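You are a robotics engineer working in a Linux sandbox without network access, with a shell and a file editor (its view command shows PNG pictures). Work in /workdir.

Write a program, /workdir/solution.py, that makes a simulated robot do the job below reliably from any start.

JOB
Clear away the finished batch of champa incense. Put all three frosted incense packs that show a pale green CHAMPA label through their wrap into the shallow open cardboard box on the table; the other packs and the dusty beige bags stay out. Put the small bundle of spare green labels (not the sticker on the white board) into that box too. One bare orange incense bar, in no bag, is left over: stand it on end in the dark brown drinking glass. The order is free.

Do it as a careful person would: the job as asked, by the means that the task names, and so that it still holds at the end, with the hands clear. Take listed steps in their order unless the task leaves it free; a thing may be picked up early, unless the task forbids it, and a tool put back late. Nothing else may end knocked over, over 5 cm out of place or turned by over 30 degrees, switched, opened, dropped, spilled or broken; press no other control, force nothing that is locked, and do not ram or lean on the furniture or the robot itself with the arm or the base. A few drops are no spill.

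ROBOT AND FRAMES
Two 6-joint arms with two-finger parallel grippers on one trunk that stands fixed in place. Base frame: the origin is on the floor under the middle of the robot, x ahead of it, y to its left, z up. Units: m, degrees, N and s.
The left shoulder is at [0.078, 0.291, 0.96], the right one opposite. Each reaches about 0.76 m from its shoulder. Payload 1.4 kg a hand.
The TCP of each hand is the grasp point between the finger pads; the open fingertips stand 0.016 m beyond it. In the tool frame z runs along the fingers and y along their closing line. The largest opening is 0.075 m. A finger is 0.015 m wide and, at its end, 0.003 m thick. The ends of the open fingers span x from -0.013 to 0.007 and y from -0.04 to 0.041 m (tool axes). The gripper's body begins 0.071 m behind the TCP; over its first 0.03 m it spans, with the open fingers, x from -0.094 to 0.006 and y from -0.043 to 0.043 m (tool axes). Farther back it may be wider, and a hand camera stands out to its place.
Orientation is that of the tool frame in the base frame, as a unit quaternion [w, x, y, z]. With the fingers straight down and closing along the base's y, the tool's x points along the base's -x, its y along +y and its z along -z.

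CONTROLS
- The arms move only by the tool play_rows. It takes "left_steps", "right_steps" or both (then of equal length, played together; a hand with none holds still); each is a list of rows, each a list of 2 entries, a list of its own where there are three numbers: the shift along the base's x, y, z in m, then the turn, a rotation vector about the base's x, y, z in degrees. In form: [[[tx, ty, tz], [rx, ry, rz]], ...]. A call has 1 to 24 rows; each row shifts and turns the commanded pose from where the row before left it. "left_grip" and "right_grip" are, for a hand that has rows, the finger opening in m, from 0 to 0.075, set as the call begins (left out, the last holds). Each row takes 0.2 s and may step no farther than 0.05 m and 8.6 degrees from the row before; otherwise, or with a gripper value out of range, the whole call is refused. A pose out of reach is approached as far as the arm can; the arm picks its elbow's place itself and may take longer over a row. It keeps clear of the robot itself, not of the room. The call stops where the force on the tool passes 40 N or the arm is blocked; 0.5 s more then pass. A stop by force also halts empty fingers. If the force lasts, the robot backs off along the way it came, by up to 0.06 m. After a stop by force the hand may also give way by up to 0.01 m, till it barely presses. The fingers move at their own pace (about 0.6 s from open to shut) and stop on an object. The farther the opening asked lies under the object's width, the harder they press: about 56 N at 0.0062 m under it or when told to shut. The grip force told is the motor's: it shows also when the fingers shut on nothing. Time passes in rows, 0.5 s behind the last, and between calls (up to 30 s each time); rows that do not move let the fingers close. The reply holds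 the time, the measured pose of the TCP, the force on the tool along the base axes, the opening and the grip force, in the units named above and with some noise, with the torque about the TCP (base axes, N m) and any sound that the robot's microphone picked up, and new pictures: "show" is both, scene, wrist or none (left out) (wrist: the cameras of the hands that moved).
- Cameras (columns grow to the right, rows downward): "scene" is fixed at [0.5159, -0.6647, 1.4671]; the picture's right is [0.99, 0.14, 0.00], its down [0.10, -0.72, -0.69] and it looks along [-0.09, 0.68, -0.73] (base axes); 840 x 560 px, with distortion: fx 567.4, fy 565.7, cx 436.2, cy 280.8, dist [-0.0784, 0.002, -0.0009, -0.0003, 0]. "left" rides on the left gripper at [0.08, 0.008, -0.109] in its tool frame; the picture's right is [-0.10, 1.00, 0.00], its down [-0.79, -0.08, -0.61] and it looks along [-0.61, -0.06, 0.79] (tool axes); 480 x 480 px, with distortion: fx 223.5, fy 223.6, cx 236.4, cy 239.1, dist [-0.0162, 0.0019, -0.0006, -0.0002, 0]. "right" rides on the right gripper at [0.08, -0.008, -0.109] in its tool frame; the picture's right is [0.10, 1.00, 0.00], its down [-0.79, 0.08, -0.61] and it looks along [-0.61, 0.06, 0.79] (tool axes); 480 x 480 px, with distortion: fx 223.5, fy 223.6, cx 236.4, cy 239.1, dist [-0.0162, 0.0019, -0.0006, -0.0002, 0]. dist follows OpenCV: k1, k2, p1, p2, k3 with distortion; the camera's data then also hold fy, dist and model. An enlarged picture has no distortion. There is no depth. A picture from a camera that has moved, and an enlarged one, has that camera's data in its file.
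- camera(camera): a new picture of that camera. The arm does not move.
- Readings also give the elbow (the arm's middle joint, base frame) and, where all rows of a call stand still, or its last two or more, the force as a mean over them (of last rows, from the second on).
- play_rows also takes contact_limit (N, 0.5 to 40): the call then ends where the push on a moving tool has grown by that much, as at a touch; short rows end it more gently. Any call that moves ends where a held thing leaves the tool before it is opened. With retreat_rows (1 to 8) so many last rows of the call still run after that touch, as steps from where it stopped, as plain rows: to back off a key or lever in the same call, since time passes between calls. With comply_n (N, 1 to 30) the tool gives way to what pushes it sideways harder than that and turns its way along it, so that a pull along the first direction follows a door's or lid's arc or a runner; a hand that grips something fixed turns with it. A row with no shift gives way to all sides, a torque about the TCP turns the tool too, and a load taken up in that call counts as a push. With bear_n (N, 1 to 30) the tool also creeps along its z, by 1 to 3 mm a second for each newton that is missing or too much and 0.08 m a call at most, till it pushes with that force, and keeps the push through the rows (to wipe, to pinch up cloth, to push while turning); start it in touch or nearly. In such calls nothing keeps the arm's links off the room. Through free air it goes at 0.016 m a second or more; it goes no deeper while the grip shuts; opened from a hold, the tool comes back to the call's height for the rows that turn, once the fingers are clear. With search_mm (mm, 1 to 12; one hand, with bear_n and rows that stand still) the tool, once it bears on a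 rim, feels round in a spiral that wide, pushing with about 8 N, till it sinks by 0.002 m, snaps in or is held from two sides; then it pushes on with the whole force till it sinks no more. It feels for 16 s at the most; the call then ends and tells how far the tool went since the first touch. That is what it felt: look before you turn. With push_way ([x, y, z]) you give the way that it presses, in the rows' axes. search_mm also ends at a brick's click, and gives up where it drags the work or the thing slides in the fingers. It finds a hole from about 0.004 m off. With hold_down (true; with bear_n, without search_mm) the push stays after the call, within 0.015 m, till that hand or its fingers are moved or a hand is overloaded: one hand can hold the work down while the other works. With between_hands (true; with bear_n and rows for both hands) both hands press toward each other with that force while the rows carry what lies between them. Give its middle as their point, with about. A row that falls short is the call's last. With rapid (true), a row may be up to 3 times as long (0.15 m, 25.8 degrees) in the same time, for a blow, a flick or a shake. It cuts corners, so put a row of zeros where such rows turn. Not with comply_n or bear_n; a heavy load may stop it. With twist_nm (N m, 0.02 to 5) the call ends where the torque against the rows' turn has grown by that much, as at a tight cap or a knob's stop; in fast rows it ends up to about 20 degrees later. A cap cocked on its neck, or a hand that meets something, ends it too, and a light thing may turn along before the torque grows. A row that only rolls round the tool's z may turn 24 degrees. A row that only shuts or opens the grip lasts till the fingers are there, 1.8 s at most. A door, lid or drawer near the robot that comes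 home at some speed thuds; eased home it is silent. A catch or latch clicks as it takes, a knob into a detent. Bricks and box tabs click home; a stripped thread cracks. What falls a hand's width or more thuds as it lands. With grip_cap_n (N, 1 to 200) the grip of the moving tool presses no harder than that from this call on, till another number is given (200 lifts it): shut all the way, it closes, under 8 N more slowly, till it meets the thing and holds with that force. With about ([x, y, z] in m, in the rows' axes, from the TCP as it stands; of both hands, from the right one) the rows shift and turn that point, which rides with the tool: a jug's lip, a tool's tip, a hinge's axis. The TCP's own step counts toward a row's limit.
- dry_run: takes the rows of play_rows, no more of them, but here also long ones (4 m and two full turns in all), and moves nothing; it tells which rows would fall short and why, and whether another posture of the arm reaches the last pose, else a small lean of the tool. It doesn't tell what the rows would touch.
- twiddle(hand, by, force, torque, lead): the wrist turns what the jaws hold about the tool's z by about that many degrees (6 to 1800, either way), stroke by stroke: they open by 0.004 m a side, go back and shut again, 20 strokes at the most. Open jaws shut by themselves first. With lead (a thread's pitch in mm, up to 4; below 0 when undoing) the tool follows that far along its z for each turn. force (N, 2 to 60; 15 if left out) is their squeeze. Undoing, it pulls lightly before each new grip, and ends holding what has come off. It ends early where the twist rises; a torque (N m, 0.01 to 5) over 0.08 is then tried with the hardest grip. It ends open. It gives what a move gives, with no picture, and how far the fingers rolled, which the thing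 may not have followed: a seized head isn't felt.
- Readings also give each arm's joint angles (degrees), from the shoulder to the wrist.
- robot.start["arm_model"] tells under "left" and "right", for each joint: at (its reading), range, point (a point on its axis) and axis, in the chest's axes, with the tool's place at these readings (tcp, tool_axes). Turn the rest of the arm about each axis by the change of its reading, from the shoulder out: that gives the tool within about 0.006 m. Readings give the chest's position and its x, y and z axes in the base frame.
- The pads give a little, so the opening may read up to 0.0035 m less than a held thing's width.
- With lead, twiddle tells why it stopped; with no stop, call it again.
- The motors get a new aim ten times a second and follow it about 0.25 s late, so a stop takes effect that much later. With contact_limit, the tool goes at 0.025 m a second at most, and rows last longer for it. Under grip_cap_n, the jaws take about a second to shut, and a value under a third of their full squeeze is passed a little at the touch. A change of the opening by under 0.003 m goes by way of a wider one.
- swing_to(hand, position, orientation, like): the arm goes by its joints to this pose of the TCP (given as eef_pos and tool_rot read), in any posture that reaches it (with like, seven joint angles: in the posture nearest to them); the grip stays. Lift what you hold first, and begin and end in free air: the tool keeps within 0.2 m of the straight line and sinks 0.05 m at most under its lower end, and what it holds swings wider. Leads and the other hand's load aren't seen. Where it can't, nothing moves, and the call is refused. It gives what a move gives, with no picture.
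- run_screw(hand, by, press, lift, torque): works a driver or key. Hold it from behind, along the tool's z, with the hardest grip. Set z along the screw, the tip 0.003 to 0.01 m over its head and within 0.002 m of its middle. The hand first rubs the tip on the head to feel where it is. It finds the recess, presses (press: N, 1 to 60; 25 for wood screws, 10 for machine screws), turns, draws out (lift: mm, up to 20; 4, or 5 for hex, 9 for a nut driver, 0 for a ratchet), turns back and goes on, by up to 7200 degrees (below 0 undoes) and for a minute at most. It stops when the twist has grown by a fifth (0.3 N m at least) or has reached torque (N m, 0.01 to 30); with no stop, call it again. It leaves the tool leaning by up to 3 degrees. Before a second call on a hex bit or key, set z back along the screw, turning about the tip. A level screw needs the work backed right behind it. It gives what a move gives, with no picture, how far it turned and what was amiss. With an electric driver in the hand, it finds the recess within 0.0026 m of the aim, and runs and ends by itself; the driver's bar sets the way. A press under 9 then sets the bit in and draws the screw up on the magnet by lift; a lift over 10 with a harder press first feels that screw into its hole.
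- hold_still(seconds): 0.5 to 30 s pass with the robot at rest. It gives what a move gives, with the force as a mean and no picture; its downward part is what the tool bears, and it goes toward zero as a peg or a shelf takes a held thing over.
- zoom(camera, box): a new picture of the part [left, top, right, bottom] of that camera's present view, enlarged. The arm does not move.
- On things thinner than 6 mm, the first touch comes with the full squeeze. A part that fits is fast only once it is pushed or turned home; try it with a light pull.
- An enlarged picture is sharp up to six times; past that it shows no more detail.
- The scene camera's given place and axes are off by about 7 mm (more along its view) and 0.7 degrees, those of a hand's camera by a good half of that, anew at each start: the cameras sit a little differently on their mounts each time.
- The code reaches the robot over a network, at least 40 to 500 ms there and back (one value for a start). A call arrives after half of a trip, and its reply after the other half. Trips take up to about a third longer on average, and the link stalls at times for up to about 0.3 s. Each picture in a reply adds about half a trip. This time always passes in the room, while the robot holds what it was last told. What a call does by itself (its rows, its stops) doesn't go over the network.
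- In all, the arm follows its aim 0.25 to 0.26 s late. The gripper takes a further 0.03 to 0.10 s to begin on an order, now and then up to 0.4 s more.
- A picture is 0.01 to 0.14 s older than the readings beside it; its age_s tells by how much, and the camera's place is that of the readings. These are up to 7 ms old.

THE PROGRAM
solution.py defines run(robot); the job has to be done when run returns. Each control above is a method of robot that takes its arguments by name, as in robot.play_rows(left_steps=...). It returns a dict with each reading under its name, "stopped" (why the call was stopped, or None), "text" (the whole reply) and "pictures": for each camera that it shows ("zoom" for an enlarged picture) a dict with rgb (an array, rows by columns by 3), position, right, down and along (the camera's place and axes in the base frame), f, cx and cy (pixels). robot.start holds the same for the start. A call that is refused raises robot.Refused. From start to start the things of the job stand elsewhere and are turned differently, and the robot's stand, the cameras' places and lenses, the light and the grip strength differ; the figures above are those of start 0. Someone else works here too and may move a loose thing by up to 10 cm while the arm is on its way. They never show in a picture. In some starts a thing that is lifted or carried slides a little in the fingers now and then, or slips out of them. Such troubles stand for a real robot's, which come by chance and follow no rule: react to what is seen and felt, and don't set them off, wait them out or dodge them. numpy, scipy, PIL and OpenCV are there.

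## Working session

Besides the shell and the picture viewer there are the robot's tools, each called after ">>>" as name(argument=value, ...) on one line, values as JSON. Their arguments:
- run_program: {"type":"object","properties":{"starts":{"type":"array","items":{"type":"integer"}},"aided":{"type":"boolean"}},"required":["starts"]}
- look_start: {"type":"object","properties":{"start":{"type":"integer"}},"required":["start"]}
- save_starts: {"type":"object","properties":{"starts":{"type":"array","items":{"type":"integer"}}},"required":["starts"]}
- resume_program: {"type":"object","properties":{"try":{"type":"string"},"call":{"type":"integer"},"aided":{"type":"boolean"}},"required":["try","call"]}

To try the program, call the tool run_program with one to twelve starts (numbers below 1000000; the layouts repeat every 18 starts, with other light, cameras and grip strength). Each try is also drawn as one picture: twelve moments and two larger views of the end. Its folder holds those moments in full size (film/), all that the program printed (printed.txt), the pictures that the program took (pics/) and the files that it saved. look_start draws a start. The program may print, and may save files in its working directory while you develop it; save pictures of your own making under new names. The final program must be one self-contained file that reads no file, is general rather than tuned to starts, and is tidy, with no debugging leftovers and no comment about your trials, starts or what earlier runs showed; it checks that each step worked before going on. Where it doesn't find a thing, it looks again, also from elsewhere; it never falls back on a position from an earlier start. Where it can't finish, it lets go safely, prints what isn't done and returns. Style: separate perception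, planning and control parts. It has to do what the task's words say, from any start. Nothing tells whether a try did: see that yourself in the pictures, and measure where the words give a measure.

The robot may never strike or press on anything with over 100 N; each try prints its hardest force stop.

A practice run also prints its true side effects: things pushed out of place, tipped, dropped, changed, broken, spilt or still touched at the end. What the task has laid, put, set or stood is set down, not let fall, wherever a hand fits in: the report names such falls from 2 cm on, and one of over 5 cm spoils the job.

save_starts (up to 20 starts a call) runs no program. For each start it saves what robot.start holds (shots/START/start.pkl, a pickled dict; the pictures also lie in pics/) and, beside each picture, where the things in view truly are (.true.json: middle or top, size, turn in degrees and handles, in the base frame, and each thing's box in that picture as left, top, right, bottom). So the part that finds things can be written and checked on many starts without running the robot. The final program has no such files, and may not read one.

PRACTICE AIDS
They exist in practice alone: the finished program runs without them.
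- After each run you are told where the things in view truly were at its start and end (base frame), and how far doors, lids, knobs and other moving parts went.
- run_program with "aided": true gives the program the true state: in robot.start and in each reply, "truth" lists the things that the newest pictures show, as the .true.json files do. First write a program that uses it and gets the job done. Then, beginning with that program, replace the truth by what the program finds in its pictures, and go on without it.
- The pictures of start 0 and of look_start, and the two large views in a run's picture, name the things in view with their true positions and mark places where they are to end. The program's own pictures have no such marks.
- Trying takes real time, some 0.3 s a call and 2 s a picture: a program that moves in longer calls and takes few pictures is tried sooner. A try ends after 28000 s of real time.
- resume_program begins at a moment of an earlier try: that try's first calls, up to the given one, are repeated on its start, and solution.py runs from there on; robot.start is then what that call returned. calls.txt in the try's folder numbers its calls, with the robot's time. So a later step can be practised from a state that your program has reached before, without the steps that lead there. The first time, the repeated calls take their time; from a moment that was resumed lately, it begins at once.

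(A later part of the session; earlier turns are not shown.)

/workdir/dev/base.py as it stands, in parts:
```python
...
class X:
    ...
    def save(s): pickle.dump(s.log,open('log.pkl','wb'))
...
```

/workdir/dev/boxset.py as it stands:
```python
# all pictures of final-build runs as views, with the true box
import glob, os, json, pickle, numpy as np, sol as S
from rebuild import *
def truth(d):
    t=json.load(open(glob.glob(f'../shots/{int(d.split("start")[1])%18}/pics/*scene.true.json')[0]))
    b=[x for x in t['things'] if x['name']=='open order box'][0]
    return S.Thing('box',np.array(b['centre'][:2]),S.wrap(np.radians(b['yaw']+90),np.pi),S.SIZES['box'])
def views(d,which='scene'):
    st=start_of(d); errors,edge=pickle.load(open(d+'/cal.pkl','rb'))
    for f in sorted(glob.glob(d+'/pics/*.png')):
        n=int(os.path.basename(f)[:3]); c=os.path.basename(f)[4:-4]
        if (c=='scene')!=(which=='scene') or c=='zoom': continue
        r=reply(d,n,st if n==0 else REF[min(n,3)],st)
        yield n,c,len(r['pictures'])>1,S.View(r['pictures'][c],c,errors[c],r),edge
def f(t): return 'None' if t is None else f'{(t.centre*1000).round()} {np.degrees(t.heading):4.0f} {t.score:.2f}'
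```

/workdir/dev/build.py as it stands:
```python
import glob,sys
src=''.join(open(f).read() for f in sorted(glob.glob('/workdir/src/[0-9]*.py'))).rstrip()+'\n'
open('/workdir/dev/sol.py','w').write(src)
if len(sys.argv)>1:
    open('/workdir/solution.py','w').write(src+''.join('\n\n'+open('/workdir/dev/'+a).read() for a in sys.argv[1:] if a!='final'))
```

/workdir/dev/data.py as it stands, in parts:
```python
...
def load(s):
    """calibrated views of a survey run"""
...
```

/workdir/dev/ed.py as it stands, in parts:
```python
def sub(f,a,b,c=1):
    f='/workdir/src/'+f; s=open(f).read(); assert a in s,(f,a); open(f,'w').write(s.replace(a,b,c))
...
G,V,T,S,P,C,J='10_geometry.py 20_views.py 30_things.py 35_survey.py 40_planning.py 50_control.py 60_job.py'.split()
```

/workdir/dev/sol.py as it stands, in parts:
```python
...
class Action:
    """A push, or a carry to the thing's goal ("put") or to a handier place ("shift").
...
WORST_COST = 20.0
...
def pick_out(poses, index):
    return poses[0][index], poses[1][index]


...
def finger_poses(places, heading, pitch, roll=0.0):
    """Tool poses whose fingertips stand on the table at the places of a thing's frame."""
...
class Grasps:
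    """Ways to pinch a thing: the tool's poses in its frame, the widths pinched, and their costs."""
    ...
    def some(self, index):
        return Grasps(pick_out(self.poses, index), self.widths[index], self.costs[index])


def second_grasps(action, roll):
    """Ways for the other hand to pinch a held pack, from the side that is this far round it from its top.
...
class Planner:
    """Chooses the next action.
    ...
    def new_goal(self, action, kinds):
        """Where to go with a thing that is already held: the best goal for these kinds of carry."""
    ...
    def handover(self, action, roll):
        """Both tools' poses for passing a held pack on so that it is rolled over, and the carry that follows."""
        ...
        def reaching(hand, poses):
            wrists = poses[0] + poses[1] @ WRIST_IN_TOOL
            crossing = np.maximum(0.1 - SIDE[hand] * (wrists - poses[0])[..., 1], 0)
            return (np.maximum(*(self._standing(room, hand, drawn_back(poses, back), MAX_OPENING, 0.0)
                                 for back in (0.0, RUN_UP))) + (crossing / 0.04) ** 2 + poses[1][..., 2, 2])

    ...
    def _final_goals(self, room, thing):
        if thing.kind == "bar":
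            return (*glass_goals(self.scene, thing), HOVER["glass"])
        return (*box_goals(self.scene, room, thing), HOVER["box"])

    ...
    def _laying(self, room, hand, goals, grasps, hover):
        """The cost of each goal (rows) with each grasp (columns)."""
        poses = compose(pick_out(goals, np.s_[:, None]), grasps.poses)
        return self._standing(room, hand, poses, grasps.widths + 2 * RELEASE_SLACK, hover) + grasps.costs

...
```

```bash
cd /workdir; cat src/40_planning.py | sed -n 1,420p; cat dev/flip.py dev/hspy.py dev/log.py dev/t68.py
```

```text
# ======================================================================================
# Planning: clearances, grasps, goals and routes
# ======================================================================================

@dataclass(frozen=True)
class Action:
    """A push, or a carry to the thing's goal ("put") or to a handier place ("shift").

    Poses are (position, axes).  `grasp` is the tool's pose in the frame of the thing, whose
    origin is the middle of its underside; `goal` is that frame's pose at the end.
    """
    kind: str
    thing: Thing
    hand: str
    grasp: tuple
    width: float                             # of the thing between the fingers
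    opening: float
    goal: tuple
    cost: float
    hover: float                             # how high over the thing the hand comes and leaves

    @property
    def outcome(self):
        """The thing as it lies at the goal."""
        position, axes = self.goal
        heading = np.arctan2(axes[1, 0], axes[0, 0])
        return replace(self.thing, centre=position[:2], heading=heading, foot=position[2], tilt=0.0)


JOINT_LIMITS = np.array([(-100, 110), (-50, 105), (36, 155), (-82, 83), (20, 160), (-112, 112)]).T * DEG
JOINT_COMFORT = np.array([(-70, 80), (-30, 85), (52, 130), (-68, 72), (45, 135), (-90, 90)]).T * DEG
POSTS = ((0.0, 0.0, 0.06), (0.06, 0.3, 0.07), (0.06, -0.3, 0.07))      # the trunk and the arms' feet
HOVER = {"table": 0.07, "box": 0.10, "glass": 0.175}                   # heights of the straight moves
RUN_UP = 0.08                                                          # length of those of a handover
RELEASE_SLACK = 0.005
PUSH_OPENING = 0.008
WORST_COST = 20.0


def compose(outer, inner):
    """A pose given in the frame of another one, in the base frame."""
    return outer[0] + (outer[1] @ inner[0][..., None])[..., 0], outer[1] @ inner[1]


def raised(pose, height):
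    return pose[0] + np.asarray(height)[..., None] * UP, pose[1]


def drawn_back(pose, distance):
    return pose[0] - distance * pose[1][..., 2], pose[1]


def pick_out(poses, index):
    return poses[0][index], poses[1][index]


def table_of(*values):
    """Every combination of the values, as one array for each."""
    return np.array(list(itertools.product(*values)), float).T


def outline(size):
    """Points round and along the underside of a block, in its own frame."""
    along = np.linspace(-0.5, 0.5, int(size[0] / 0.02) + 2) * size[0]
    return np.array([(x, y, 0.0) for x in along for y in (-size[1] / 2, 0, size[1] / 2)])


def hand_shape():
    """Spheres on a shut hand: x, y, z, radius, and the side of the finger that each rides on."""
    spheres = []
    for side, z in itertools.product((-1, 1), (0.016, 0.008, 0.0, -0.01, -0.02, -0.03, -0.04, -0.048, -0.055)):
        low, high, thickness = (np.interp(-z, -FINGER_SECTIONS[:, 0], FINGER_SECTIONS[:, k]) for k in (1, 2, 3))
        for x in np.linspace(low, high, int((high - low) / 0.03) + 2):
            spheres += [(x, side * y, z, 0.0, side) for y in ((0.0, thickness) if z >= 0 else (thickness,))]
    spheres += [(x, y, -0.085, 0.012, 0) for x in (-0.086, -0.058, -0.03, -0.002) for y in (-0.04, 0, 0.04)]
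    spheres += [(-0.044, 0, -0.12, 0.035, 0), (-0.044, 0, -0.166, 0.07, 0), (-0.044, 0, -0.24, 0.055, 0),
                (0.03, 0, -0.122, 0.014, 0), (0.058, 0, -0.122, 0.014, 0), (*HAND_CAMERA, 0.024, 0)]
    return np.array(spheres)


HAND_SHAPE = hand_shape()


def hand_points(pose, opening):
    local = HAND_SHAPE[:, :3] + np.asarray(opening)[..., None, None] / 2 * HAND_SHAPE[:, 4:] * [0, 1, 0]
    return pose[0][..., None, :] + local @ np.swapaxes(pose[1], -1, -2)


def held_points(action):
    """The outline of a held thing in the tool frame."""
    return (outline(action.thing.size) - action.grasp[0]) @ action.grasp[1]


def joint_cost(joints):
    """Nothing in comfort, one for each joint at its limit, and no end beyond it or out of reach."""
    strain = np.maximum(((joints[..., None, :] - JOINT_COMFORT) / (JOINT_LIMITS - JOINT_COMFORT)).max(-2), 0)
    return np.where((strain <= 1).all(-1), (strain ** 2).sum(-1), np.inf)


class Room:
    """The things on the table as layers: each a raster of distances, a height and a wanted gap."""

    GRID = Grid.over((-0.08, 0.9, -0.6, 0.6), 0.002)
    FLAT, CLUTTER, BOWLS, BOX, GLASS, POSTS, EDGE, BOXED, TABLE, STAND = range(10)
    WANTED = np.array([0.007, 0.007, 0.025, 0.025, 0.045, 0.03, 0.008, 0.02, 0.025, 0.043], np.float32)
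    COSTLY = np.array([0.001, 0.001, 0.014, 0.013, 0.025, 0.015, 0.002, 0.008, 0.011, 0.032], np.float32)
    MOST = np.array([5, 4] + [np.inf] * 4 + [4] + [np.inf] * 3, np.float32)
    TAPE_REACH = 0.014                       # bits of clear, sticky tape hang on the table's edge

    def __init__(self, scene, without=None, picking=False):
        places = self.GRID.places()
        flat = [thing for thing in scene.loose if thing is not without]
        flat += scene.boxed if picking else []

        def nearest(things):
            return np.min([thing.outside(places) for thing in things if thing] + [np.ones(self.GRID.shape)], 0)

        def top(things, least):
            return max([thing.top for thing in things if thing] + [TABLE_Z + least])

        taken = scene.clutter.taken_at(places)
        clutter = (ndimage.distance_transform_edt(~taken) - ndimage.distance_transform_edt(taken)) * self.GRID.step
        filled = all(thing.kind != "bar" for thing in scene.loose)
        posts = np.min([np.linalg.norm(places - post[:2], axis=-1) - post[2] for post in POSTS], 0)
        layers = [(nearest(flat), top(flat, 0.014)), (clutter, TABLE_Z + 0.022),
                  (nearest(scene.bowls), top(scene.bowls, 0) + 0.002),
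                  (np.abs(nearest([scene.box]) + BOX_WALL / 2) - BOX_WALL / 2, top([scene.box], 0)),
                  (nearest([scene.glass]) - 0.012 * filled, top([scene.glass], 0.175 * filled)),
                  (posts, SHOULDER[2] + 0.04),
                  (np.abs(places[..., 0] - scene.edge) - self.TAPE_REACH, TABLE_Z + 0.012),
                  (nearest(scene.boxed), top(scene.boxed, 0)), (-np.ones(self.GRID.shape), TABLE_Z),
                  (np.maximum(places[..., 0] - STAND_EDGE, np.abs(places[..., 1]) - STAND_SIDE), STAND_TOP)]
        self.distances = np.dstack([distance for distance, _ in layers]).astype(np.float32)
        self.tops = np.array([height for _, height in layers], np.float32)

    def gaps(self, points):
        """The distance of each point from each layer."""
        cells = np.clip(np.rint(self.GRID.cell(points)).astype(int), 0, np.array(self.GRID.shape) - 1)
        beside = self.distances[cells[..., 0], cells[..., 1]]
        above = points[..., 2:].astype(np.float32) - self.tops
        return np.where((beside > 0) & (above > 0), np.hypot(beside, above), np.maximum(beside, above))

    def price(self, gaps):
        """The cost of the least gaps to the layers: nothing where wanted, one where costly."""
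        lack = np.maximum(self.WANTED - gaps, 0) / (self.WANTED - self.COSTLY)
        return np.minimum(lack ** 3, self.MOST).sum(-1)

    def hand_gaps(self, pose, opening, touching):
        """A hand's least gaps.

        If `touching`, its fingers may meet the table and what is boxed; that also makes its height
        so sure that less room will do above a bowl than beside it.
        """
        points, radii = hand_points(pose, opening), HAND_SHAPE[:, 3:4].astype(np.float32)
        gaps = self.gaps(points) - radii
        if touching:
            gaps[..., HAND_SHAPE[:, 4] != 0, self.BOXED:self.STAND] = 1
            above = (points - radii)[..., 2] - self.tops[self.BOWLS]
            gaps[..., self.BOWLS] = np.maximum(gaps[..., self.BOWLS], 2.5 * above)
        return gaps.min(-2)


def finger_poses(places, heading, pitch, roll=0.0):
    """Tool poses whose fingertips stand on the table at the places of a thing's frame."""
    axes = tool_axes(heading, pitch, roll)
    tips = np.array([(x, 0, z) for z, *ends, _ in FINGER_SECTIONS[:2] for x in ends])
    position = at_height(places, 0) - axes @ [-0.002, 0, 0.009]
    position[:, 2] = -(axes[:, 2] @ tips.T).min(1)
    return position, axes


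@dataclass(frozen=True)
class Grasps:
    """Ways to pinch a thing: the tool's poses in its frame, the widths pinched, and their costs."""
    poses: tuple
    widths: np.ndarray
    costs: np.ndarray

    # For each kind the distances from its middle with their costs, and degrees of (skew, side lean).
    OFFSETS = {"pack": {0.0: 0.0, 0.012: 0.1, 0.024: 0.4, 0.034: 1.0}, "bundle": {0.0: 0.0, 0.007: 0.5},
               "bar": {0.0: 0.0, 0.03: 0.05, 0.058: 0.1, 0.064: 0.3, 0.07: 1.0}}
    SLANTS = {"pack": ((0, 7),), "bundle": ((9, 0), (18, 0)), "bar": ((0, 11), (0, 20))}

    @classmethod
    def of(cls, thing, plain=False):
        offsets = cls.OFFSETS[thing.kind]
        slants = [(0, 0)] + [(s * a, s * b) for a, b in cls.SLANTS[thing.kind] for s in (-1, 1) if not plain]
        offset, quarter, pitch, slant = table_of(
            sorted({*offsets, *(-o for o in offsets)}), range(0, 4, 1 if thing.kind == "bundle" else 2),
            np.arange(-21, 52, 3 if thing.kind == "bundle" and not plain else 6), range(len(slants)))
        skew, roll = np.array(slants)[slant.astype(int)].T * DEG
        heading = quarter * np.pi / 2
        costs = np.array([offsets[abs(o)] for o in offset]) + (pitch / 55) ** 2 + (skew / 0.3) ** 2 + np.abs(roll)
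        widths = np.where(quarter % 2, *thing.size[:2]) + 0.016 * np.abs(skew)
        return cls(finger_poses(offset[:, None] * unit(heading), heading + skew, pitch * DEG, roll), widths, costs)

    def some(self, index):
        return Grasps(pick_out(self.poses, index), self.widths[index], self.costs[index])


def second_grasps(action, roll):
    """Ways for the other hand to pinch a held pack, from the side that is this far round it from its top.

    Gives the tool's poses in the frame of the rolled pack and in that of the held one, and their costs.
    In the second the fingers reach further, since neither hand knows quite where the other is.
    """
    offset, heading, pitch = table_of(np.arange(-0.06, 0.061, 0.015), (0, np.pi), np.arange(-20, 46, 5))
    poses = finger_poses(np.outer(offset, (1, 0)), heading, pitch * DEG)
    _, width, height = action.thing.size
    middle = UP * (np.abs(unit(roll)) @ (height, width)) / 2
    takes = compose((middle, turn([roll, 0, 0])), raised(poses, -height / 2 - 0.009))
    apart = np.linalg.norm(hand_points(takes, MAX_OPENING)[:, :, None]
                           - hand_points(action.grasp, action.width), axis=-1)
    gap = (apart - HAND_SHAPE[:, 3:4] - HAND_SHAPE[:, 3]).min((1, 2))
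    costs = (np.maximum(0.06 - gap, 0) / 0.02) ** 3 + (offset / 0.08) ** 4 + (pitch / 70) ** 2
    keep = costs < costs.min() + 2
    return pick_out(poses, keep), pick_out(takes, keep), costs[keep]


def level_poses(places, headings, foot):
    return at_height(places, foot), turn(headings[:, None] * UP)


def outlines(poses, size):
    return poses[0][:, None] + outline(size) @ np.swapaxes(poses[1], -1, -2)


def toppling(ground, poses, size):
    """How far one side of a thing would sink if it were laid down a little off each pose, as a mean."""
    shares = table_of(np.linspace(-0.4, 0.4, 8), np.linspace(-0.4, 0.4, 6), [0]).T
    ways = unit(np.arange(8) * np.pi / 4)
    points = (poses[0][:, None] + shares * size @ np.swapaxes(poses[1], -1, -2))[..., :2]
    heights = ground(points + np.vstack([error * ways for error in (0.007, 0.014, 0.022)])[:, None, None])
    sides = [heights[..., shares[:, :2] @ way > 0.05].max(-1) for way in ways]
    return np.ptp(sides, axis=0).mean(0)


def box_goals(scene, room, thing):
    """Poses in the box and their costs: clear of the walls, steady, and beside the others if it can be.

    There is room for the fingers round two packs side by side; the third goes aslant across both.
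    """
    box, long = scene.box, thing.kind == "pack"
    along, across, angle = table_of(np.arange(-1, 2) * 0.014 if long else np.arange(-2, 3) * 0.035,
                                    (np.arange(-3, 4) if long else np.arange(-5, 6)) * 0.0155,
                                    np.arange(0, 360, 10 if long else 15) * DEG)
    poses = level_poses(box.centre + np.c_[along, across] @ box.axes, box.heading + angle, BOX_FLOOR)
    points = outlines(poses, thing.size)
    walls = np.where(np.arange(len(room.tops)) == room.BOX, -box.outside(points).max(1, keepdims=True) - BOX_WALL, 1)
    lane, slant = (0.046, 0.0) if len(scene.boxed) < 2 else (0.0, 40 * DEG)
    cost = room.price(walls) + long * (np.abs(np.abs(wrap(angle, np.pi)) - slant) + 12 * np.abs(np.abs(across) - lane))
    crowded = np.zeros(len(cost))
    for other in scene.boxed + [other for other in scene.loose if other is not thing]:
        gap = other.outside(points).min(1)
        crowded = np.maximum(crowded, np.clip((0.012 - gap) / 0.012, 0, 1))
        poses[0][:, 2] = np.maximum(poses[0][:, 2], (gap < 0.002) * other.top)
    cost += 0.8 * crowded + 70 * (poses[0][:, 2] - BOX_FLOOR) + 250 * toppling(scene.ground(), poses, thing.size)
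    keep = np.argsort(cost)[:400]
    return pick_out(poses, keep), cost[keep]


def glass_goals(scene, bar):
    """Poses of the bar on end in the glass, better where the hand does not hide it."""
    heading, end, lean = table_of(np.arange(0, 360, 8) * DEG, (-1, 1), np.array([-4, 0, 4, 8]) * DEG)
    ahead = at_height(unit(heading), 0)
    up = np.cos(lean)[:, None] * UP + np.sin(lean)[:, None] * ahead
    back = np.sin(lean)[:, None] * UP - np.cos(lean)[:, None] * ahead
    length = end[:, None] * up
    foot = at_height(scene.glass.centre, GLASS_FLOOR) - 0.04 * lean[:, None] * ahead
    middle = foot + bar.size[0] / 2 * up - bar.size[2] / 2 * back
    sight = scene.viewpoint[:2] - scene.glass.centre
    behind = np.clip(-unit(heading) @ sight / np.linalg.norm(sight) - 0.5, 0, 0.35) / 0.35
    return (middle, np.stack([length, np.cross(back, length), back], -1)), (lean / 0.14) ** 2 + behind


def rests_safely(scene, centres, ends):
    """Whether a thing with these middles and outlines is well on the table and off the robot."""
    return (centres[..., 0] > scene.edge + 0.035) & (ends[..., 0].min(-1) > STAND_EDGE + 0.015)


def table_goals(scene, room, thing, count=360):
    """Free places on the table, in the scene camera's sight, where a thing may be laid down."""
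    random = np.random.default_rng(0)
    places = random.uniform((scene.edge + 0.04, -0.35), (0.62, 0.36), (12000, 2))
    poses = level_poses(places, random.uniform(0, 2 * np.pi, len(places)), TABLE_Z)
    points = outlines(poses, thing.size)
    gaps = room.gaps(points).min(1) - 0.014
    gaps[:, room.BOXED:] = 1
    cost = room.price(gaps)
    free = (cost < 1.5) & rests_safely(scene, places, points) & (scene.box.outside(places) > 0)
    keep = np.flatnonzero(free)[:count]
    return pick_out(poses, keep), cost[keep] + 2 * scene.out_of_sight(points[keep, ::4]).mean(1)


class Planner:
    """Chooses the next action.

    `offsets` tell for each arm how its joints differ from their readings, and `setbacks` are the
    hands and tool poses at which something has gone wrong.
    """

    ORDER = {"bar": 0.0, "pack": 2.5, "bundle": 6.0}
    DETOUR, SETBACK = 1.2, 1.0
    # For each kind the ways of a push from its length, how far it may go, and the tool's skews and side leans.
    PUSHES = {"pack": ((0, 180), (0.08, 0.1, 0.12, 0.14), range(0, 360, 90), (0,)),
              "bundle": (range(0, 360, 30), (0.04, 0.07), range(0, 360, 15), (-30, -15, 0, 15, 30))}

    def __init__(self, scene, offsets, setbacks):
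        self.scene, self.offsets, self.setbacks = scene, offsets, setbacks

    def next_action(self):
        options = [action for thing in self.scene.loose for action in self._options(thing)
                   if action.cost < WORST_COST]
        return min(options, default=None, key=lambda action: action.cost + self._rank(action.thing))

    def new_goal(self, action, kinds):
        """Where to go with a thing that is already held: the best goal for these kinds of carry."""
        room = Room(self.scene, action.thing)
        held = Grasps(pick_out(action.grasp, None), np.array([action.width]), np.zeros(1))
        for kind in kinds:
            goals, cost, hover = (self._final_goals if kind == "put" else self._table_goals)(room, action.thing)
            cost = cost + self._laying(room, action.hand, goals, held, hover)[:, 0]
            if (cost < WORST_COST).any():
                return replace(action, kind=kind, goal=pick_out(goals, cost.argmin()), cost=cost.min())
        return None

    def handover(self, action, roll):
        """Both tools' poses for passing a held pack on so that it is rolled over, and the carry that follows."""
        room, random, taker = Room(self.scene, action.thing), np.random.default_rng(0), OTHER[action.hand]
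        grasps, takes, grasp_costs = second_grasps(action, roll)
        frames = (random.uniform((0.28, -0.1, 0.88), (0.55, 0.15, 1.05), (20000, 3)),
                  Rotation.from_quat(random.normal(size=(20000, 4))).as_matrix())

        def reaching(hand, poses):
            wrists = poses[0] + poses[1] @ WRIST_IN_TOOL
            crossing = np.maximum(0.1 - SIDE[hand] * (wrists - poses[0])[..., 1], 0)
            return (np.maximum(*(self._standing(room, hand, drawn_back(poses, back), MAX_OPENING, 0.0)
                                 for back in (0.0, RUN_UP))) + (crossing / 0.04) ** 2 + poses[1][..., 2, 2])

        costs = reaching(action.hand, compose(frames, action.grasp)) + 3 * frames[0][:, 2]
        costs += room.price(room.gaps(outlines(frames, action.thing.size)).min(1) - 0.03)
        keep = np.argsort(costs)[:800]
        frames = pick_out(frames, keep)
        poses = compose(pick_out(frames, np.s_[:, None]), takes)
        costs = costs[keep, None] + grasp_costs + reaching(taker, poses)
        frame, grasp = np.unravel_index(costs.argmin(), costs.shape)
        taken = replace(action, hand=taker, grasp=pick_out(grasps, grasp), width=action.thing.size[1], hover=0.0)
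        onward = self.new_goal(taken, ("shift",)) if costs.min() < WORST_COST / 2 else None
        return onward and (compose(pick_out(frames, frame), action.grasp), pick_out(poses, (frame, grasp)), onward)

    def lookout(self, place):
        """A hand and its pose for looking down on a place of the table."""
        room = Room(self.scene)
        z, short, heading, pitch = table_of((0.96, 1.0), (0.0, 0.05, 0.1, 0.2), np.arange(-90, 91, 15) * DEG,
                                            np.arange(-10, 31, 10) * DEG)
        poses = (at_height(place - (short + 0.2 * np.tan(pitch))[:, None] * unit(heading), z),
                 tool_axes(heading, pitch))
        costs = np.array([self._standing(room, hand, poses, MAX_OPENING, 0.0) for hand in HANDS])
        costs += 10 * short + 5 * (z - 0.96) + pitch ** 2 + 0.1 * heading ** 2
        hand, best = np.unravel_index(costs.argmin(), costs.shape)
        return HANDS[hand], pick_out(poses, best)

    def _rank(self, thing):
        """What was dropped may lie on other things and goes first; once it has been missed, it goes last."""
        if thing.fallen:
            return 10.0 if self.scene.misses else -4.0
        return self.ORDER[thing.kind]

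    def _options(self, thing):
        room, plain = Room(self.scene, thing), Grasps.of(thing, plain=True)
        around = Room(self.scene, thing, picking=True) if thing.foot > TABLE_Z else room
        picks = {hand: self._good_picks(around, hand, thing) for hand in HANDS}

        def carries(kind, goals, goal_costs, hover):
            for hand, (grasps, openings) in picks.items():
                costs = self._laying(room, hand, goals, grasps, hover) + goal_costs[:, None]
                if np.isfinite(costs).any():
                    goal, grasp = np.unravel_index(costs.argmin(), costs.shape)
                    yield Action(kind, thing, hand, pick_out(grasps.poses, grasp), float(grasps.widths[grasp]),
                                 float(openings[grasp]), pick_out(goals, goal), float(costs.min()),
                                 self._hover(thing))

        goals, goal_costs, hover = self._final_goals(room, thing)
        options = list(carries("put", goals, goal_costs, hover))
        puts = {hand: (self._laying(room, hand, goals, plain, hover) + goal_costs[:, None]).min(0) for hand in HANDS}
        least = min(costs.min() for costs in puts.values())
        if any(action.cost < least + self.DETOUR for action in options):
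            return options
        spots, spot_costs, hover = self._table_goals(room, thing)
        onward = np.min([(self._laying(room, hand, spots, replace(plain, costs=puts[hand]), hover)).min(1)
                         for hand in HANDS], 0)
        options += carries("shift", spots, spot_costs + onward + self.DETOUR, hover)
        if thing.kind in self.PUSHES and thing.foot == TABLE_Z:
            options += self._pushes(room, thing, least + 2 * self.DETOUR)
        return options

    def _hover(self, thing):
        return HOVER["box" if self.scene.box.outside(thing.spine()).min() < 0 else "table"]

    def _final_goals(self, room, thing):
        if thing.kind == "bar":
            return (*glass_goals(self.scene, thing), HOVER["glass"])
        return (*box_goals(self.scene, room, thing), HOVER["box"])

    def _table_goals(self, room, thing):
        return (*table_goals(self.scene, room, thing), HOVER["table"])

    def _standing(self, room, hand, poses, opening, hover):
        """The cost of coming straight down into each of the tool poses."""
        cost = np.maximum(*(joint_cost(arm_joints(hand, *raised(poses, height)) - self.offsets[hand])
                            for height in (0.0, hover)))
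        for position, axes in (pose for which, pose in self.setbacks if which == hand):
            apart = ((poses[0] - position) ** 2).sum(-1) / 0.04 ** 2 + ((poses[1] - axes) ** 2).sum((-1, -2)) / 0.5
            cost = cost + self.SETBACK * np.exp(-apart)
        opening = np.broadcast_to(opening, cost.shape)
        reached = np.argwhere(np.isfinite(cost))
        for first in range(0, len(reached), 1000):
            some = tuple(reached[first:first + 1000].T)
            cost[some] += room.price(room.hand_gaps(pick_out(poses, some), opening[some], touching=True))
        return cost
# practice only: treats packs as face down once, and shows the handover
COUNTS.update(bar=0, bundle=0)
Job.MOST_SETBACKS, Job.MOST_ACTIONS, Job.MOST_HANDOVERS = 3, 5, 9
_forced = [1]
_turn0 = Job.turn_label_up
def _turn(job):
    if _forced[0] and job.held.thing.kind == 'pack':
        _forced[0] -= 1
        job.scene.dropped['pack'] = replace(job.held.thing)
        return job.hand_over(*job.planner().handover(job.held, np.pi))
    return _turn0(job)
Job.turn_label_up = _turn
_spy(None, 'label_strength', lambda r, *a: f'{r:.3f}')
_spy(Planner, 'handover', lambda r, p, a, roll: f'roll {np.degrees(roll):.0f} ' + (f'at {r[0][0]*1000} z {r[0][1][:,2]*100} {r[1][1][:,2]*100} grasp {r[2].grasp[0]*1000} pitch {np.degrees(np.arcsin(-r[2].grasp[1][2,0])):.0f}' if r else 'NONE'))
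_grip0, _over0, _part0 = Body.grip, Job.hand_over, Job.part_hands
_in = [None]
def _over(job, g, t, o):
    _in[0] = (job, g, t)
    try: return _over0(job, g, t, o)
    finally: _in[0] = None
def _grip(b, hand, opening):
    if _in[0] and opening == 0:
        job, g, t = _in[0]
        _say('miss', (b.pose(OTHER[hand])[0]-g[0])*1000, (b.pose(hand)[0]-t[0])*1000)
        b._play({h: [b.STILL] for h in HANDS}, {}, show='both')
    r = _grip0(b, hand, opening)
    if _in[0]: _say('forces', [np.array(b.reply[h+'_force']) for h in HANDS], [b.width(h) for h in HANDS])
    return r
Job.hand_over, Body.grip = _over, _grip
import pickle as _pk, time as _tm, traceback as _tb, sys as _sys
np.set_printoptions(precision=0, suppress=True, linewidth=200)
_F = open('trace.txt', 'w')
def _say(*a): print(*a, file=_F, flush=True)
def _lean(r): return {**r, 'pictures': {c: {k: v for k, v in p.items() if k != 'rgb'} for c, p in r.get('pictures', {}).items()}}
class _Rec:
    def __init__(s, r):
        s.r = r; s.start = r.start; s.Refused = r.Refused; s.n = 0; s.f = open('log.pkl', 'wb'); _pk.dump(('start', {}, _lean(r.start)), s.f); s.t0 = _tm.time(); s.truth = r.start.get('truth'); s.last = r.start
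    def __getattr__(s, name):
        def call(**k):
            t = _tm.time(); rep = getattr(s.r, name)(**k); s.n += 1; _pk.dump((name, k, _lean(rep)), s.f); s.f.flush()
            if name == 'play_rows':
                s.last = rep; h = 'left' if 'left_steps' in k else 'right'
                _say(f'   #{s.n} {h} rows {len(k[h+"_steps"])} wall {_tm.time()-t:.0f}/{_tm.time()-s.t0:.0f} t {rep["clock"]} p', np.array(rep[h+'_eef_pos'])*1000, 'F', np.array(rep[h+'_force']), 'w', rep[h+'_grip_width'], (rep['stopped'] or '')[:90], 'SHORT' if any('out of reach' in x for x in rep) else '')
            return rep
        return call
def _th(t): return 'None' if t is None else f'{t.kind} {t.centre*1000} {np.degrees(t.heading):.0f} s{t.score:.2f}' + (f' z{t.foot*1000:.0f} tilt {np.degrees(t.tilt):.0f}' if t.foot != TABLE_Z else '') + ' F' * t.fallen
def _spy(owner, name, show):
    f = getattr(owner, name) if owner else globals()[name]
    def g(*a, **k):
        r = f(*a, **k); _say(name, show(r, *a)); return r
    setattr(owner, name, g) if owner else globals().__setitem__(name, g)
def _act(a):
    if a is None: return 'None'
    p, R = compose(a.thing.frame, a.grasp); q, S = compose(a.goal, a.grasp)
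    return f"==== {a.kind} {_th(a.thing)} {a.hand} pitch {np.degrees(np.arcsin(-R[2,0])):.0f} at {p*1000} open {a.opening*1000:.0f} to {q*1000} cost {a.cost:.1f}"
_spy(Planner, 'next_action', lambda r, *a: _act(r))
_spy(Planner, 'new_goal', lambda r, *a: _act(r))
_spy(Eyes, 'survey', lambda r, e, *a: ' | '.join(map(_th, e.scene.things())))
_spy(Eyes, 'calibrate', lambda r, e, *a: f'edge {e.scene.edge:.3f} ' + str([np.degrees(e.errors[h]).round(1).tolist() for h in HANDS]))
_loc = Registration.locate
def _locate(s, sc, v):
    e = v.error; r = _loc(s, sc, v); _say(f'locate n {r} shift {(arm_pose(v.camera, v.joints+v.error)[0]-arm_pose(v.camera, v.joints+e)[0])*1000} own {np.degrees(v.error-e).round(1).tolist()}'); return r
Registration.locate = _locate
_spy(None, 'find_fallen', lambda r, v, *a: f'{v.camera} {_th(r)}')
_spy(Eyes, 'confirm', lambda r, e, t, c, w, u: _th(r) + ' | wrist: ' + _th(refit(c, t, 0.03)) + f' like {likeness(t.view, c, t, 0.006):.2f} {likeness(t.view, w, t):.2f}')
_spy(Planner, 'lookout', lambda r, p, pl: f'{pl*1000} {r[0]} {r[1][0]*1000}')
_spy(Job, 'note', lambda r, j, t: f'!!!! {t}')
_spy(Eyes, 'find_holders', lambda r, e, vs: f'{_th(e.scene.box)} {_th(e.scene.glass)}')
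_spy(Body, 'touch_down', lambda r, b, h, p, *a: f'height {r*1000:.1f} off {(b.pose(h)[0]-p[0])*1000}')
_spy(None, 'find_bar_foot', lambda r, v, f, t: f'{r[0]*1000} s{r[1]:.2f} expected foot {f*1000} top {t*1000}')
_spy(None, 'bar_in_glass', lambda r, *a: f'{r:.2f}')
_spy(None, 'covers_box_floor', lambda r, *a: r)
_run, _work = run, Job.work
def _w(job):
    try: _work(job)
    except Exception: _say(_tb.format_exc()); raise
Job.work = _w
def run(robot): _run(_Rec(robot))
from boxset import *
import time, sys
np.set_printoptions(precision=0,suppress=True,linewidth=200)
d='../runs/026_start214'
if not os.path.exists('job214.pkl'):
    job=S.Job(Replay(first_log(d))); job.get_bearings(); pickle.dump((job.scene,job.eyes.errors),open('job214.pkl','wb'))
sc,err=pickle.load(open('job214.pkl','rb')); sc.loose=[t for t in sc.loose if t.kind!='bar']
P=S.Planner(sc,err,[]); t=[t for t in sc.loose if t.kind=='pack'][0]
hand=sys.argv[1]
for roll in (180,90,-90):
  for pitch,off in ((-21,0.0),(0,0.024),(21,-0.024),(45,0.012)):
    g=S.pick_out(S.finger_poses(np.array([[off,0]]),np.zeros(1),np.radians([pitch])),0)
    a=S.Action('put',t,hand,g,0.038 if roll==180 else 0.014,0.07,t.frame,0,0.07)
    t0=time.time(); give,take,b=P.handover(a,np.radians(roll)); t0=time.time()-t0
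    n=P.new_goal(b,('shift',))
    print(roll,pitch,f'cost {b.cost:.1f} {t0:.0f}s at',give[0]*1000,'z',give[1][:,2]*100,take[1][:,2]*100,'J',np.degrees(S.arm_joints(hand,*give)),np.degrees(S.arm_joints(b.hand,*take)),'grasp',b.grasp[0]*1000,f'{np.degrees(np.arcsin(-b.grasp[1][2,0])):.0f} then {n and n.cost:.1f}',flush=True)
```

```bash
cd /workdir; sed -n 305,339p src/60_job.py; sed -n 1,20p src/35_survey.py; sed -n 420,470p src/40_planning.py; ls runs/027_start218 runs/027_start218/pics runs/027_start216; grep -v '^   #' runs/027_start216/trace.txt | tail -30 | cut -c1-260
```

```text
        self.put_down_here()

    def put_down_here(self):
        """The last resort: lower what is held until it rests on something, and let go."""
        if self.still_holds():
            hand = self.held.hand
            position, axes = self.body.pose(hand)
            self.body.touch_down(hand, (at_height(position, TABLE_Z + FINGER_TIP), axes), 0.01)
            self.let_go(hand, RELEASE_SLACK)
            self.body.rise(hand, HOVER["box"])

    def check_placed(self, action, view):
        thing = action.thing
        self.eyes.find_holders([view])
        if thing.kind == "bar":
            self.scene.bar_stands = self.eyes.bar_is_in_glass(view)
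        elif thing.kind == "pack" and self.eyes.leans_on_rim(thing, view):
            self.scene.dropped[thing.kind] = thing
            self.note("it has come to rest on the box's rim")
        else:
            share = covers_box_floor(view, self.scene.box, action.outcome)
            if share is None or share > 0.2:
                self.scene.boxed.append(action.outcome)


def run(robot):
    job = Job(robot)
    try:
        job.work()
    except Exception as trouble:
        print(f"The job cannot go on: {trouble}.")
        with contextlib.suppress(Trouble):
            job.put_down_here()
    for kind in job.undone():
        print(f"Not done: {kind}.")
# ======================================================================================
# Perception: keeping track of the whole table
# ======================================================================================

@dataclass
class Scene:
    """What is known of the table."""
    edge: float
    clutter: Clutter
    overview: View                                   # the newest scene picture with the arms out of the way
    box: Thing = None
    glass: Thing = None
    bowls: list = field(default_factory=list)
    loose: list = field(default_factory=list)        # things of the job that lie on the table
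    boxed: list = field(default_factory=list)        # those that lie in the box
    bar_stands: bool = False
    expected: dict = field(default_factory=dict)     # for each kind where the last action has left one on the table
    dropped: dict = field(default_factory=dict)      # for each kind the last thing that has slipped from the fingers
    misses: list = field(default_factory=list)       # outlines of dropped things at which the fingers found nothing

        return cost

    def _picking(self, room, hand, thing, grasps):
        """For each grasp its cost where the thing lies, and the opening to come down with."""
        poses = compose(thing.frame, grasps.poses)
        openings = np.minimum(grasps.widths + 2 * np.array([[0.016], [0.011], [0.008], [0.005]]), MAX_OPENING)
        costs = np.array([self._standing(room, hand, poses, opening, self._hover(thing)) for opening in openings])
        upper_tip = (openings + grasps.widths) / 2 * poses[1][:, 2, 1]
        costs += grasps.costs + (0.01 / (openings - grasps.widths)) ** 3 + (upper_tip / 0.005) ** 2
        return costs.min(0), openings[costs.argmin(0), np.arange(len(grasps.widths))]

    def _good_picks(self, room, hand, thing):
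        """The grasps worth a closer look, with their openings."""
        grasps = Grasps.of(thing)
        costs, openings = self._picking(room, hand, thing, grasps)
        good = np.argsort(costs)[:min(250, (costs < min(costs.min() + 2.5, WORST_COST)).sum())]
        return replace(grasps, costs=costs).some(good), openings[good]

    def _laying(self, room, hand, goals, grasps, hover):
        """The cost of each goal (rows) with each grasp (columns)."""
        poses = compose(pick_out(goals, np.s_[:, None]), grasps.poses)
        return self._standing(room, hand, poses, grasps.widths + 2 * RELEASE_SLACK, hover) + grasps.costs

    def _pushes(self, room, thing, onward):
        """Ways to slide a thing out of a tight place, with the fingertips on the table behind it."""
        whole, plain = Room(self.scene), Grasps.of(thing, plain=True)
        ways, distances, skews, rolls = self.PUSHES[thing.kind]
        touching = sum(other is not thing and other.outside(thing.spine()).min() < thing.size[1] / 2 + 0.012
                       for other in self.scene.loose)
        gap, skew, pitch, roll = table_of((0.018, 0.026), skews, range(0, 56, 5), rolls)
        awkward = (pitch / 55) ** 2 + (roll / 30) ** 2 + (wrap(skew, 90) / 60) ** 2 + (skew % 180 == 90) * 0.5
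        options = []
        for way, distance in itertools.product(np.array(ways) * DEG, distances):
            ahead = unit(thing.heading + way)
            moved = replace(thing, centre=thing.centre + distance * ahead)
            if not rests_safely(self.scene, moved.centre, moved.corners()):
                continue
            swept = level_poses(thing.centre + np.outer((0.6, 1), distance * ahead), np.full(2, thing.heading), TABLE_Z)
            lane = room.gaps(outlines(swept, (thing.size[0], thing.size[1] - 0.026))).min((0, 1))
            lane[room.EDGE:] = 1
            later = min(self._picking(room, hand, moved, plain)[0].min() for hand in HANDS)
            later += 2 * self.scene.out_of_sight(moved.spine()).mean()
            shared = onward + room.price(lane) + later + 3 * distance - 0.5 * touching + wrap(way, np.pi / 2) ** 2
            behind = np.abs(unit(way)) @ thing.size[:2] / 2 + gap
            fingers = finger_poses(np.outer(-behind, unit(way)), way + skew * DEG, pitch * DEG, roll * DEG)
            start = compose(thing.frame, fingers)
            travel = (distance + gap - 0.004)[:, None] * at_height(ahead, 0)
            for hand in HANDS if shared < WORST_COST else ():
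                cost = shared + awkward + np.max([self._standing(
                    whole if share == 0 else room, hand, (start[0] + share * travel, start[1]), PUSH_OPENING,
                    HOVER["table"]) for share in (0, 0.33, 0.67, 1)], 0)
runs/027_start216:
calls.txt
film
film.png
log.pkl
pics
printed.txt
solution.py
trace.txt

runs/027_start218:
calls.txt
film
film.png
log.pkl
pics
printed.txt
solution.py
trace.txt

runs/027_start218/pics:
000_left.json
000_left.png
000_right.json
000_right.png
000_scene.json
000_scene.png
001_left.json
001_left.png
001_right.json
001_right.png
002_left.json
002_left.png
002_right.json
002_right.png
003_scene.json
003_scene.png
004_zoom.json
004_zoom.png
006_zoom.json
006_zoom.png
007_zoom.json
007_zoom.png
008_right.json
008_right.png
008_scene.json
008_scene.png
009_right.json
009_right.png
009_scene.json
009_scene.png
024_left.json
024_left.png
024_right.json
024_right.png
024_scene.json
024_scene.png
030_scene.json
030_scene.png
032_left.json
032_left.png
032_scene.json
032_scene.png
040_scene.json
040_scene.png
041_zoom.json
041_zoom.png
042_zoom.json
042_zoom.png
043_zoom.json
043_zoom.png
044_left.json
044_left.png
044_scene.json
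044_scene.png
045_left.json
045_left.png
045_scene.json
045_scene.png
053_scene.json
053_scene.png
054_zoom.json
054_zoom.png
055_zoom.json
055_zoom.png
056_zoom.json
056_zoom.png
057_zoom.json
057_zoom.png
058_left.json
058_left.png
058_scene.json
058_scene.png
059_left.json
059_left.png
059_scene.json
059_scene.png
066_left.json
066_left.png
066_scene.json
066_scene.png
074_scene.json
074_scene.png
075_zoom.json
075_zoom.png
076_zoom.json
076_zoom.png
077_zoom.json
077_zoom.png
078_left.json
078_left.png
078_scene.json
078_scene.png
079_left.json
079_left.png
079_scene.json
079_scene.png
085_left.json
085_left.png
085_scene.json
085_scene.png
091_scene.json
091_scene.png
092_zoom.json
092_zoom.png
093_zoom.json
093_zoom.png
094_zoom.json
094_zoom.png
095_zoom.json
095_zoom.png
096_right.json
096_right.png
096_scene.json
096_scene.png
097_right.json
097_right.png
097_scene.json
097_scene.png
103_right.json
103_right.png
103_scene.json
103_scene.png
108_scene.json
108_scene.png
109_zoom.json
109_zoom.png
110_zoom.json
110_zoom.png
111_zoom.json
111_zoom.png
calibrate edge 0.283 [[-0.3, -0.1, 0.6, 1.9, 1.4, 2.8], [-0.1, 2.5, -1.0, 4.8, 1.7, -5.0]]
find_holders box [ 398. -214.] 71 s0.59 glass [609. -42.] 0 s0.81
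survey box [ 398. -214.] 71 s0.59 | glass [609. -42.] 0 s0.81 | bowl [ 412. -480.] 0 s0.87 | bowl [647. 241.] 0 s0.78 | pack [348.  85.] -5 s0.90 | pack [469. 153.] -6 s0.85 | pack [458. 195.] -5 s0.72
next_action ==== put pack [348.  85.] -5 s0.90 right pitch 3 at [345.  85. 766.] open 72 to [ 368. -206.  770.] cost 0.2
locate n 87 shift [ 3. -5.  2.] own [-0.5, 0.2, -0.9, 1.3, 0.3, -0.6]
find_holders box [ 398. -214.] 71 s0.58 glass [609. -42.] 0 s0.80
confirm pack [346.  86.] -6 s0.90 | wrist: pack [344.  87.] -6 s0.94 like 0.80 0.98
touch_down height -5.8 off [-0.  2. -6.]
new_goal None
handover roll 180 NONE
Traceback (most recent call last):
  File "solution.py", line 2355, in _w
    try: _work(job)
         ~~~~~^^^^^
  File "solution.py", line 2008, in work
    self.attempt(action)
    ~~~~~~~~~~~~^^^^^^^^
  File "solution.py", line 2092, in attempt
    self.turn_label_up()
    ~~~~~~~~~~~~~~~~~~^^
  File "solution.py", line 2370, in _turn
    return job.hand_over(*job.planner().handover(job.held, np.pi))
           ~~~~~~~~~~~~~^^^^^^^^^^^^^^^^^^^^^^^^^^^^^^^^^^^^^^^^^^
TypeError: <run_path>._over() argument after * must be an iterable, not NoneType

touch_down height -5.8 off [ 0.  0. -6.]
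```

```bash
cd /workdir; python - <<'E'
from PIL import Image
d='runs/027_start218/pics/'
ims=[Image.open(d+n).convert('RGB') for n in ('024_scene.png','024_left.png','024_right.png','040_scene.png')]
W=Image.new('RGB',(1320,1120))
W.paste(ims[0],(0,0));W.paste(ims[1],(840,0));W.paste(ims[2],(840,560));W.paste(ims[3],(0,560))
W.save('pics/v.png')
E
```

```text
(no output)
```

View /workdir/pics/v.png

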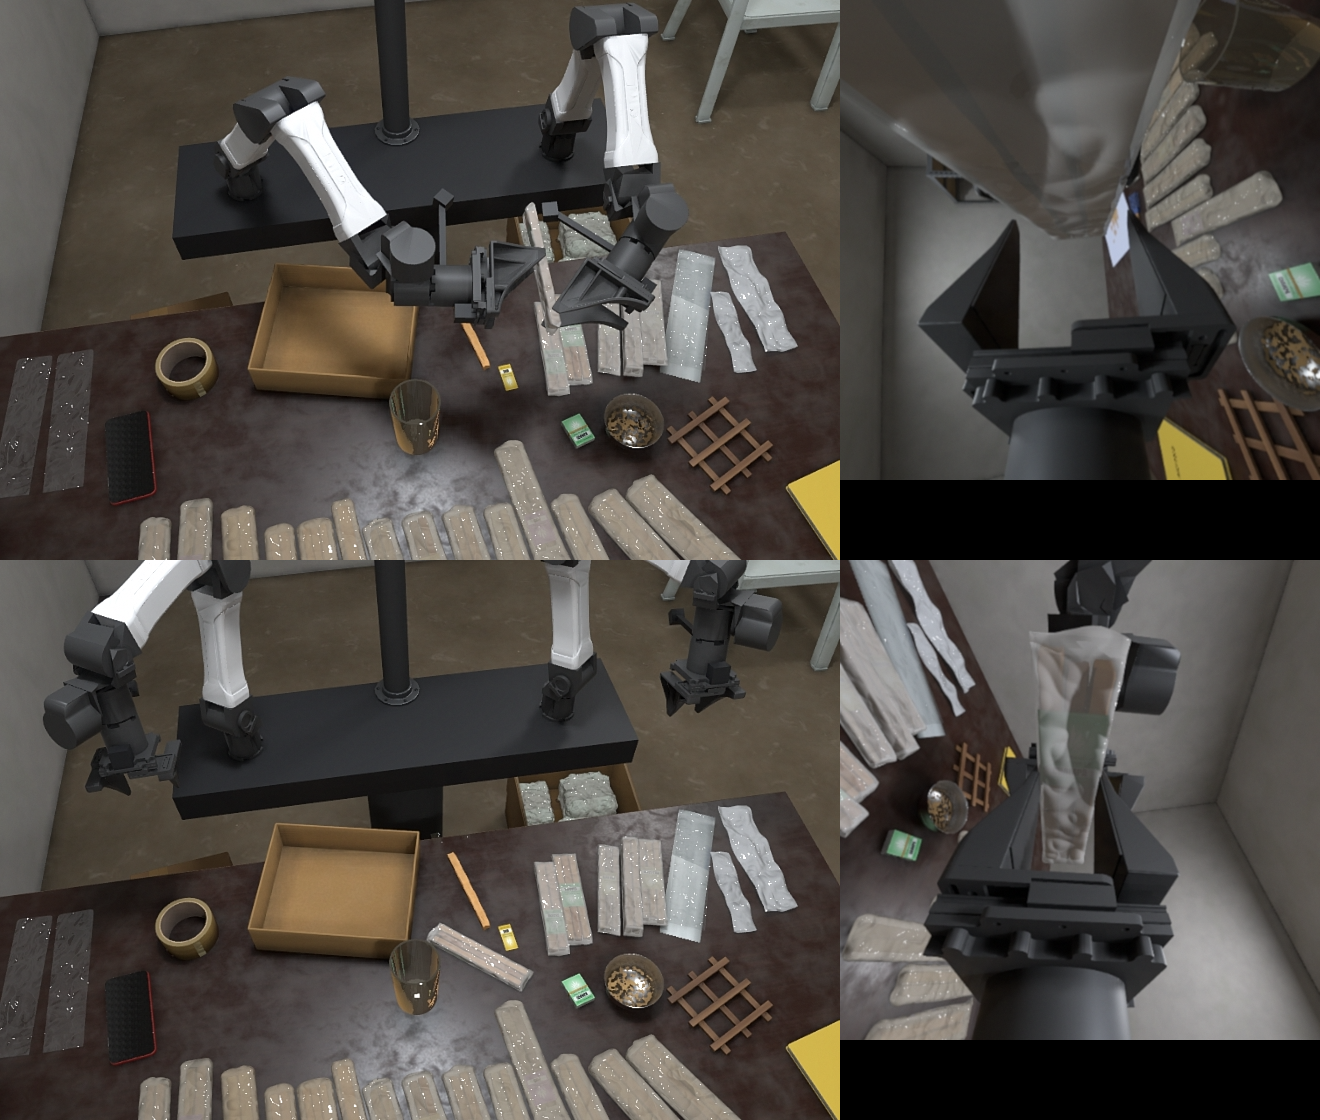

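```bash
cd /workdir/dev; cat ed.py; python - <<'E'
from ed import *
sub(P,'''    Gives the tool's poses in the frame of the rolled pack and in that of the held one, and their costs.
    In the second the fingers reach further, since neither hand knows quite where the other is.
''','''    Gives them for the rolled pack, and the tool's poses in the frame of the held one.  There the fingers
    reach further, since neither hand knows quite where the other is.
''')
sub(P,'np.arange(-0.06, 0.061, 0.015), (0, np.pi), np.arange(-20, 46, 5))','np.arange(-0.06, 0.061, 0.01), (0, np.pi), np.arange(-20, 36, 5))')
sub(P,'''    return pick_out(poses, keep), pick_out(takes, keep), costs[keep]
''','''    return Grasps(poses, np.full(len(costs), width), costs).some(keep), pick_out(takes, keep)
''')
sub(P,'''        grasps, takes, grasp_costs = second_grasps(action, roll)
''','''        grasps, takes = second_grasps(action, roll)
        goals, goal_costs, hover = self._final_goals(room, action.thing)
        putting = (self._laying(room, taker, goals, grasps, hover) + goal_costs[:, None]).min(0)
''')
sub(P,'''        costs = costs[keep, None] + grasp_costs + reaching(taker, poses)
''','''        costs = costs[keep, None] + reaching(taker, poses) + putting
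''')
sub(P,'''        onward = self.new_goal(taken, ("shift",)) if costs.min() < WORST_COST / 2 else None
''','''        onward = self.new_goal(taken, ("put",)) if costs.min() < WORST_COST / 2 else None
''')
E
python build.py
cat > t68.py <<'E'
from boxset import *
import time, sys
np.set_printoptions(precision=0,suppress=True,linewidth=200)
sc,err=pickle.load(open('job214.pkl','rb')); sc.loose=[t for t in sc.loose if t.kind!='bar']
P=S.Planner(sc,err,[]); t=[t for t in sc.loose if t.kind=='pack'][0]
hand=sys.argv[1]; print(sc.box.centre*1000, np.degrees(sc.box.heading))
for roll in (180,90,-90):
  for pitch,off in ((-21,0.0),(0,0.024),(21,-0.024),(45,0.012)):
    g=S.pick_out(S.finger_poses(np.array([[off,0]]),np.zeros(1),np.radians([pitch])),0)
    a=S.Action('put',t,hand,g,0.038 if roll==180 else 0.014,0.07,t.frame,0,0.07)
    t0=time.time(); r=P.handover(a,np.radians(roll)); t0=time.time()-t0
    if not r: print(roll,pitch,'NONE',flush=True); continue
    give,take,b=r
    print(roll,pitch,f'cost {b.cost:.1f} {t0:.0f}s at',give[0]*1000,'z',give[1][:,2]*100,take[1][:,2]*100,'grasp',b.grasp[0]*1000,f'{np.degrees(np.arcsin(-b.grasp[1][2,0])):.0f}',flush=True)
E
(python t68.py left > o0.txt 2>&1 & python t68.py right > o1.txt 2>&1; wait); cat o0.txt o1.txt; grep -h '^survey' ../runs/02[0-7]_*/trace.txt | grep -o 'survey box [^|]*' | awk '{print $3,$4,$5,$6}' | sort | uniq | awk 'NR%6==0' | head -30
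```

```text
def sub(f,a,b,c=1):
    f='/workdir/src/'+f; s=open(f).read(); assert a in s,(f,a); open(f,'w').write(s.replace(a,b,c))
def cut(f,a,b,new=''):
    f='/workdir/src/'+f; s=open(f).read(); i=s.index(a); j=s.index(b,i) if b else len(s); open(f,'w').write(s[:i]+new+s[j:])
G,V,T,S,P,C,J='10_geometry.py 20_views.py 30_things.py 35_survey.py 40_planning.py 50_control.py 60_job.py'.split()
[444. -97.] -79.49999999999997
Traceback (most recent call last):
  File "/workdir/dev/t68.py", line 11, in <module>
    t0=time.time(); r=P.handover(a,np.radians(roll)); t0=time.time()-t0
                      ~~~~~~~~~~^^^^^^^^^^^^^^^^^^^^
  File "/workdir/dev/sol.py", line 1686, in handover
    taken = replace(action, hand=taker, grasp=pick_out(grasps, grasp), width=action.thing.size[1], hover=0.0)
                                              ~~~~~~~~^^^^^^^^^^^^^^^
  File "/workdir/dev/sol.py", line 1391, in pick_out
    return poses[0][index], poses[1][index]
           ~~~~~^^^
TypeError: 'Grasps' object is not subscriptable
[444. -97.] -79.49999999999997
Traceback (most recent call last):
  File "/workdir/dev/t68.py", line 11, in <module>
    t0=time.time(); r=P.handover(a,np.radians(roll)); t0=time.time()-t0
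                      ~~~~~~~~~~^^^^^^^^^^^^^^^^^^^^
  File "/workdir/dev/sol.py", line 1686, in handover
    taken = replace(action, hand=taker, grasp=pick_out(grasps, grasp), width=action.thing.size[1], hover=0.0)
                                              ~~~~~~~~^^^^^^^^^^^^^^^
  File "/workdir/dev/sol.py", line 1391, in pick_out
    return poses[0][index], poses[1][index]
           ~~~~~^^^
TypeError: 'Grasps' object is not subscriptable
[ 361. -162.] 76
[ 415. -170.] -20
```

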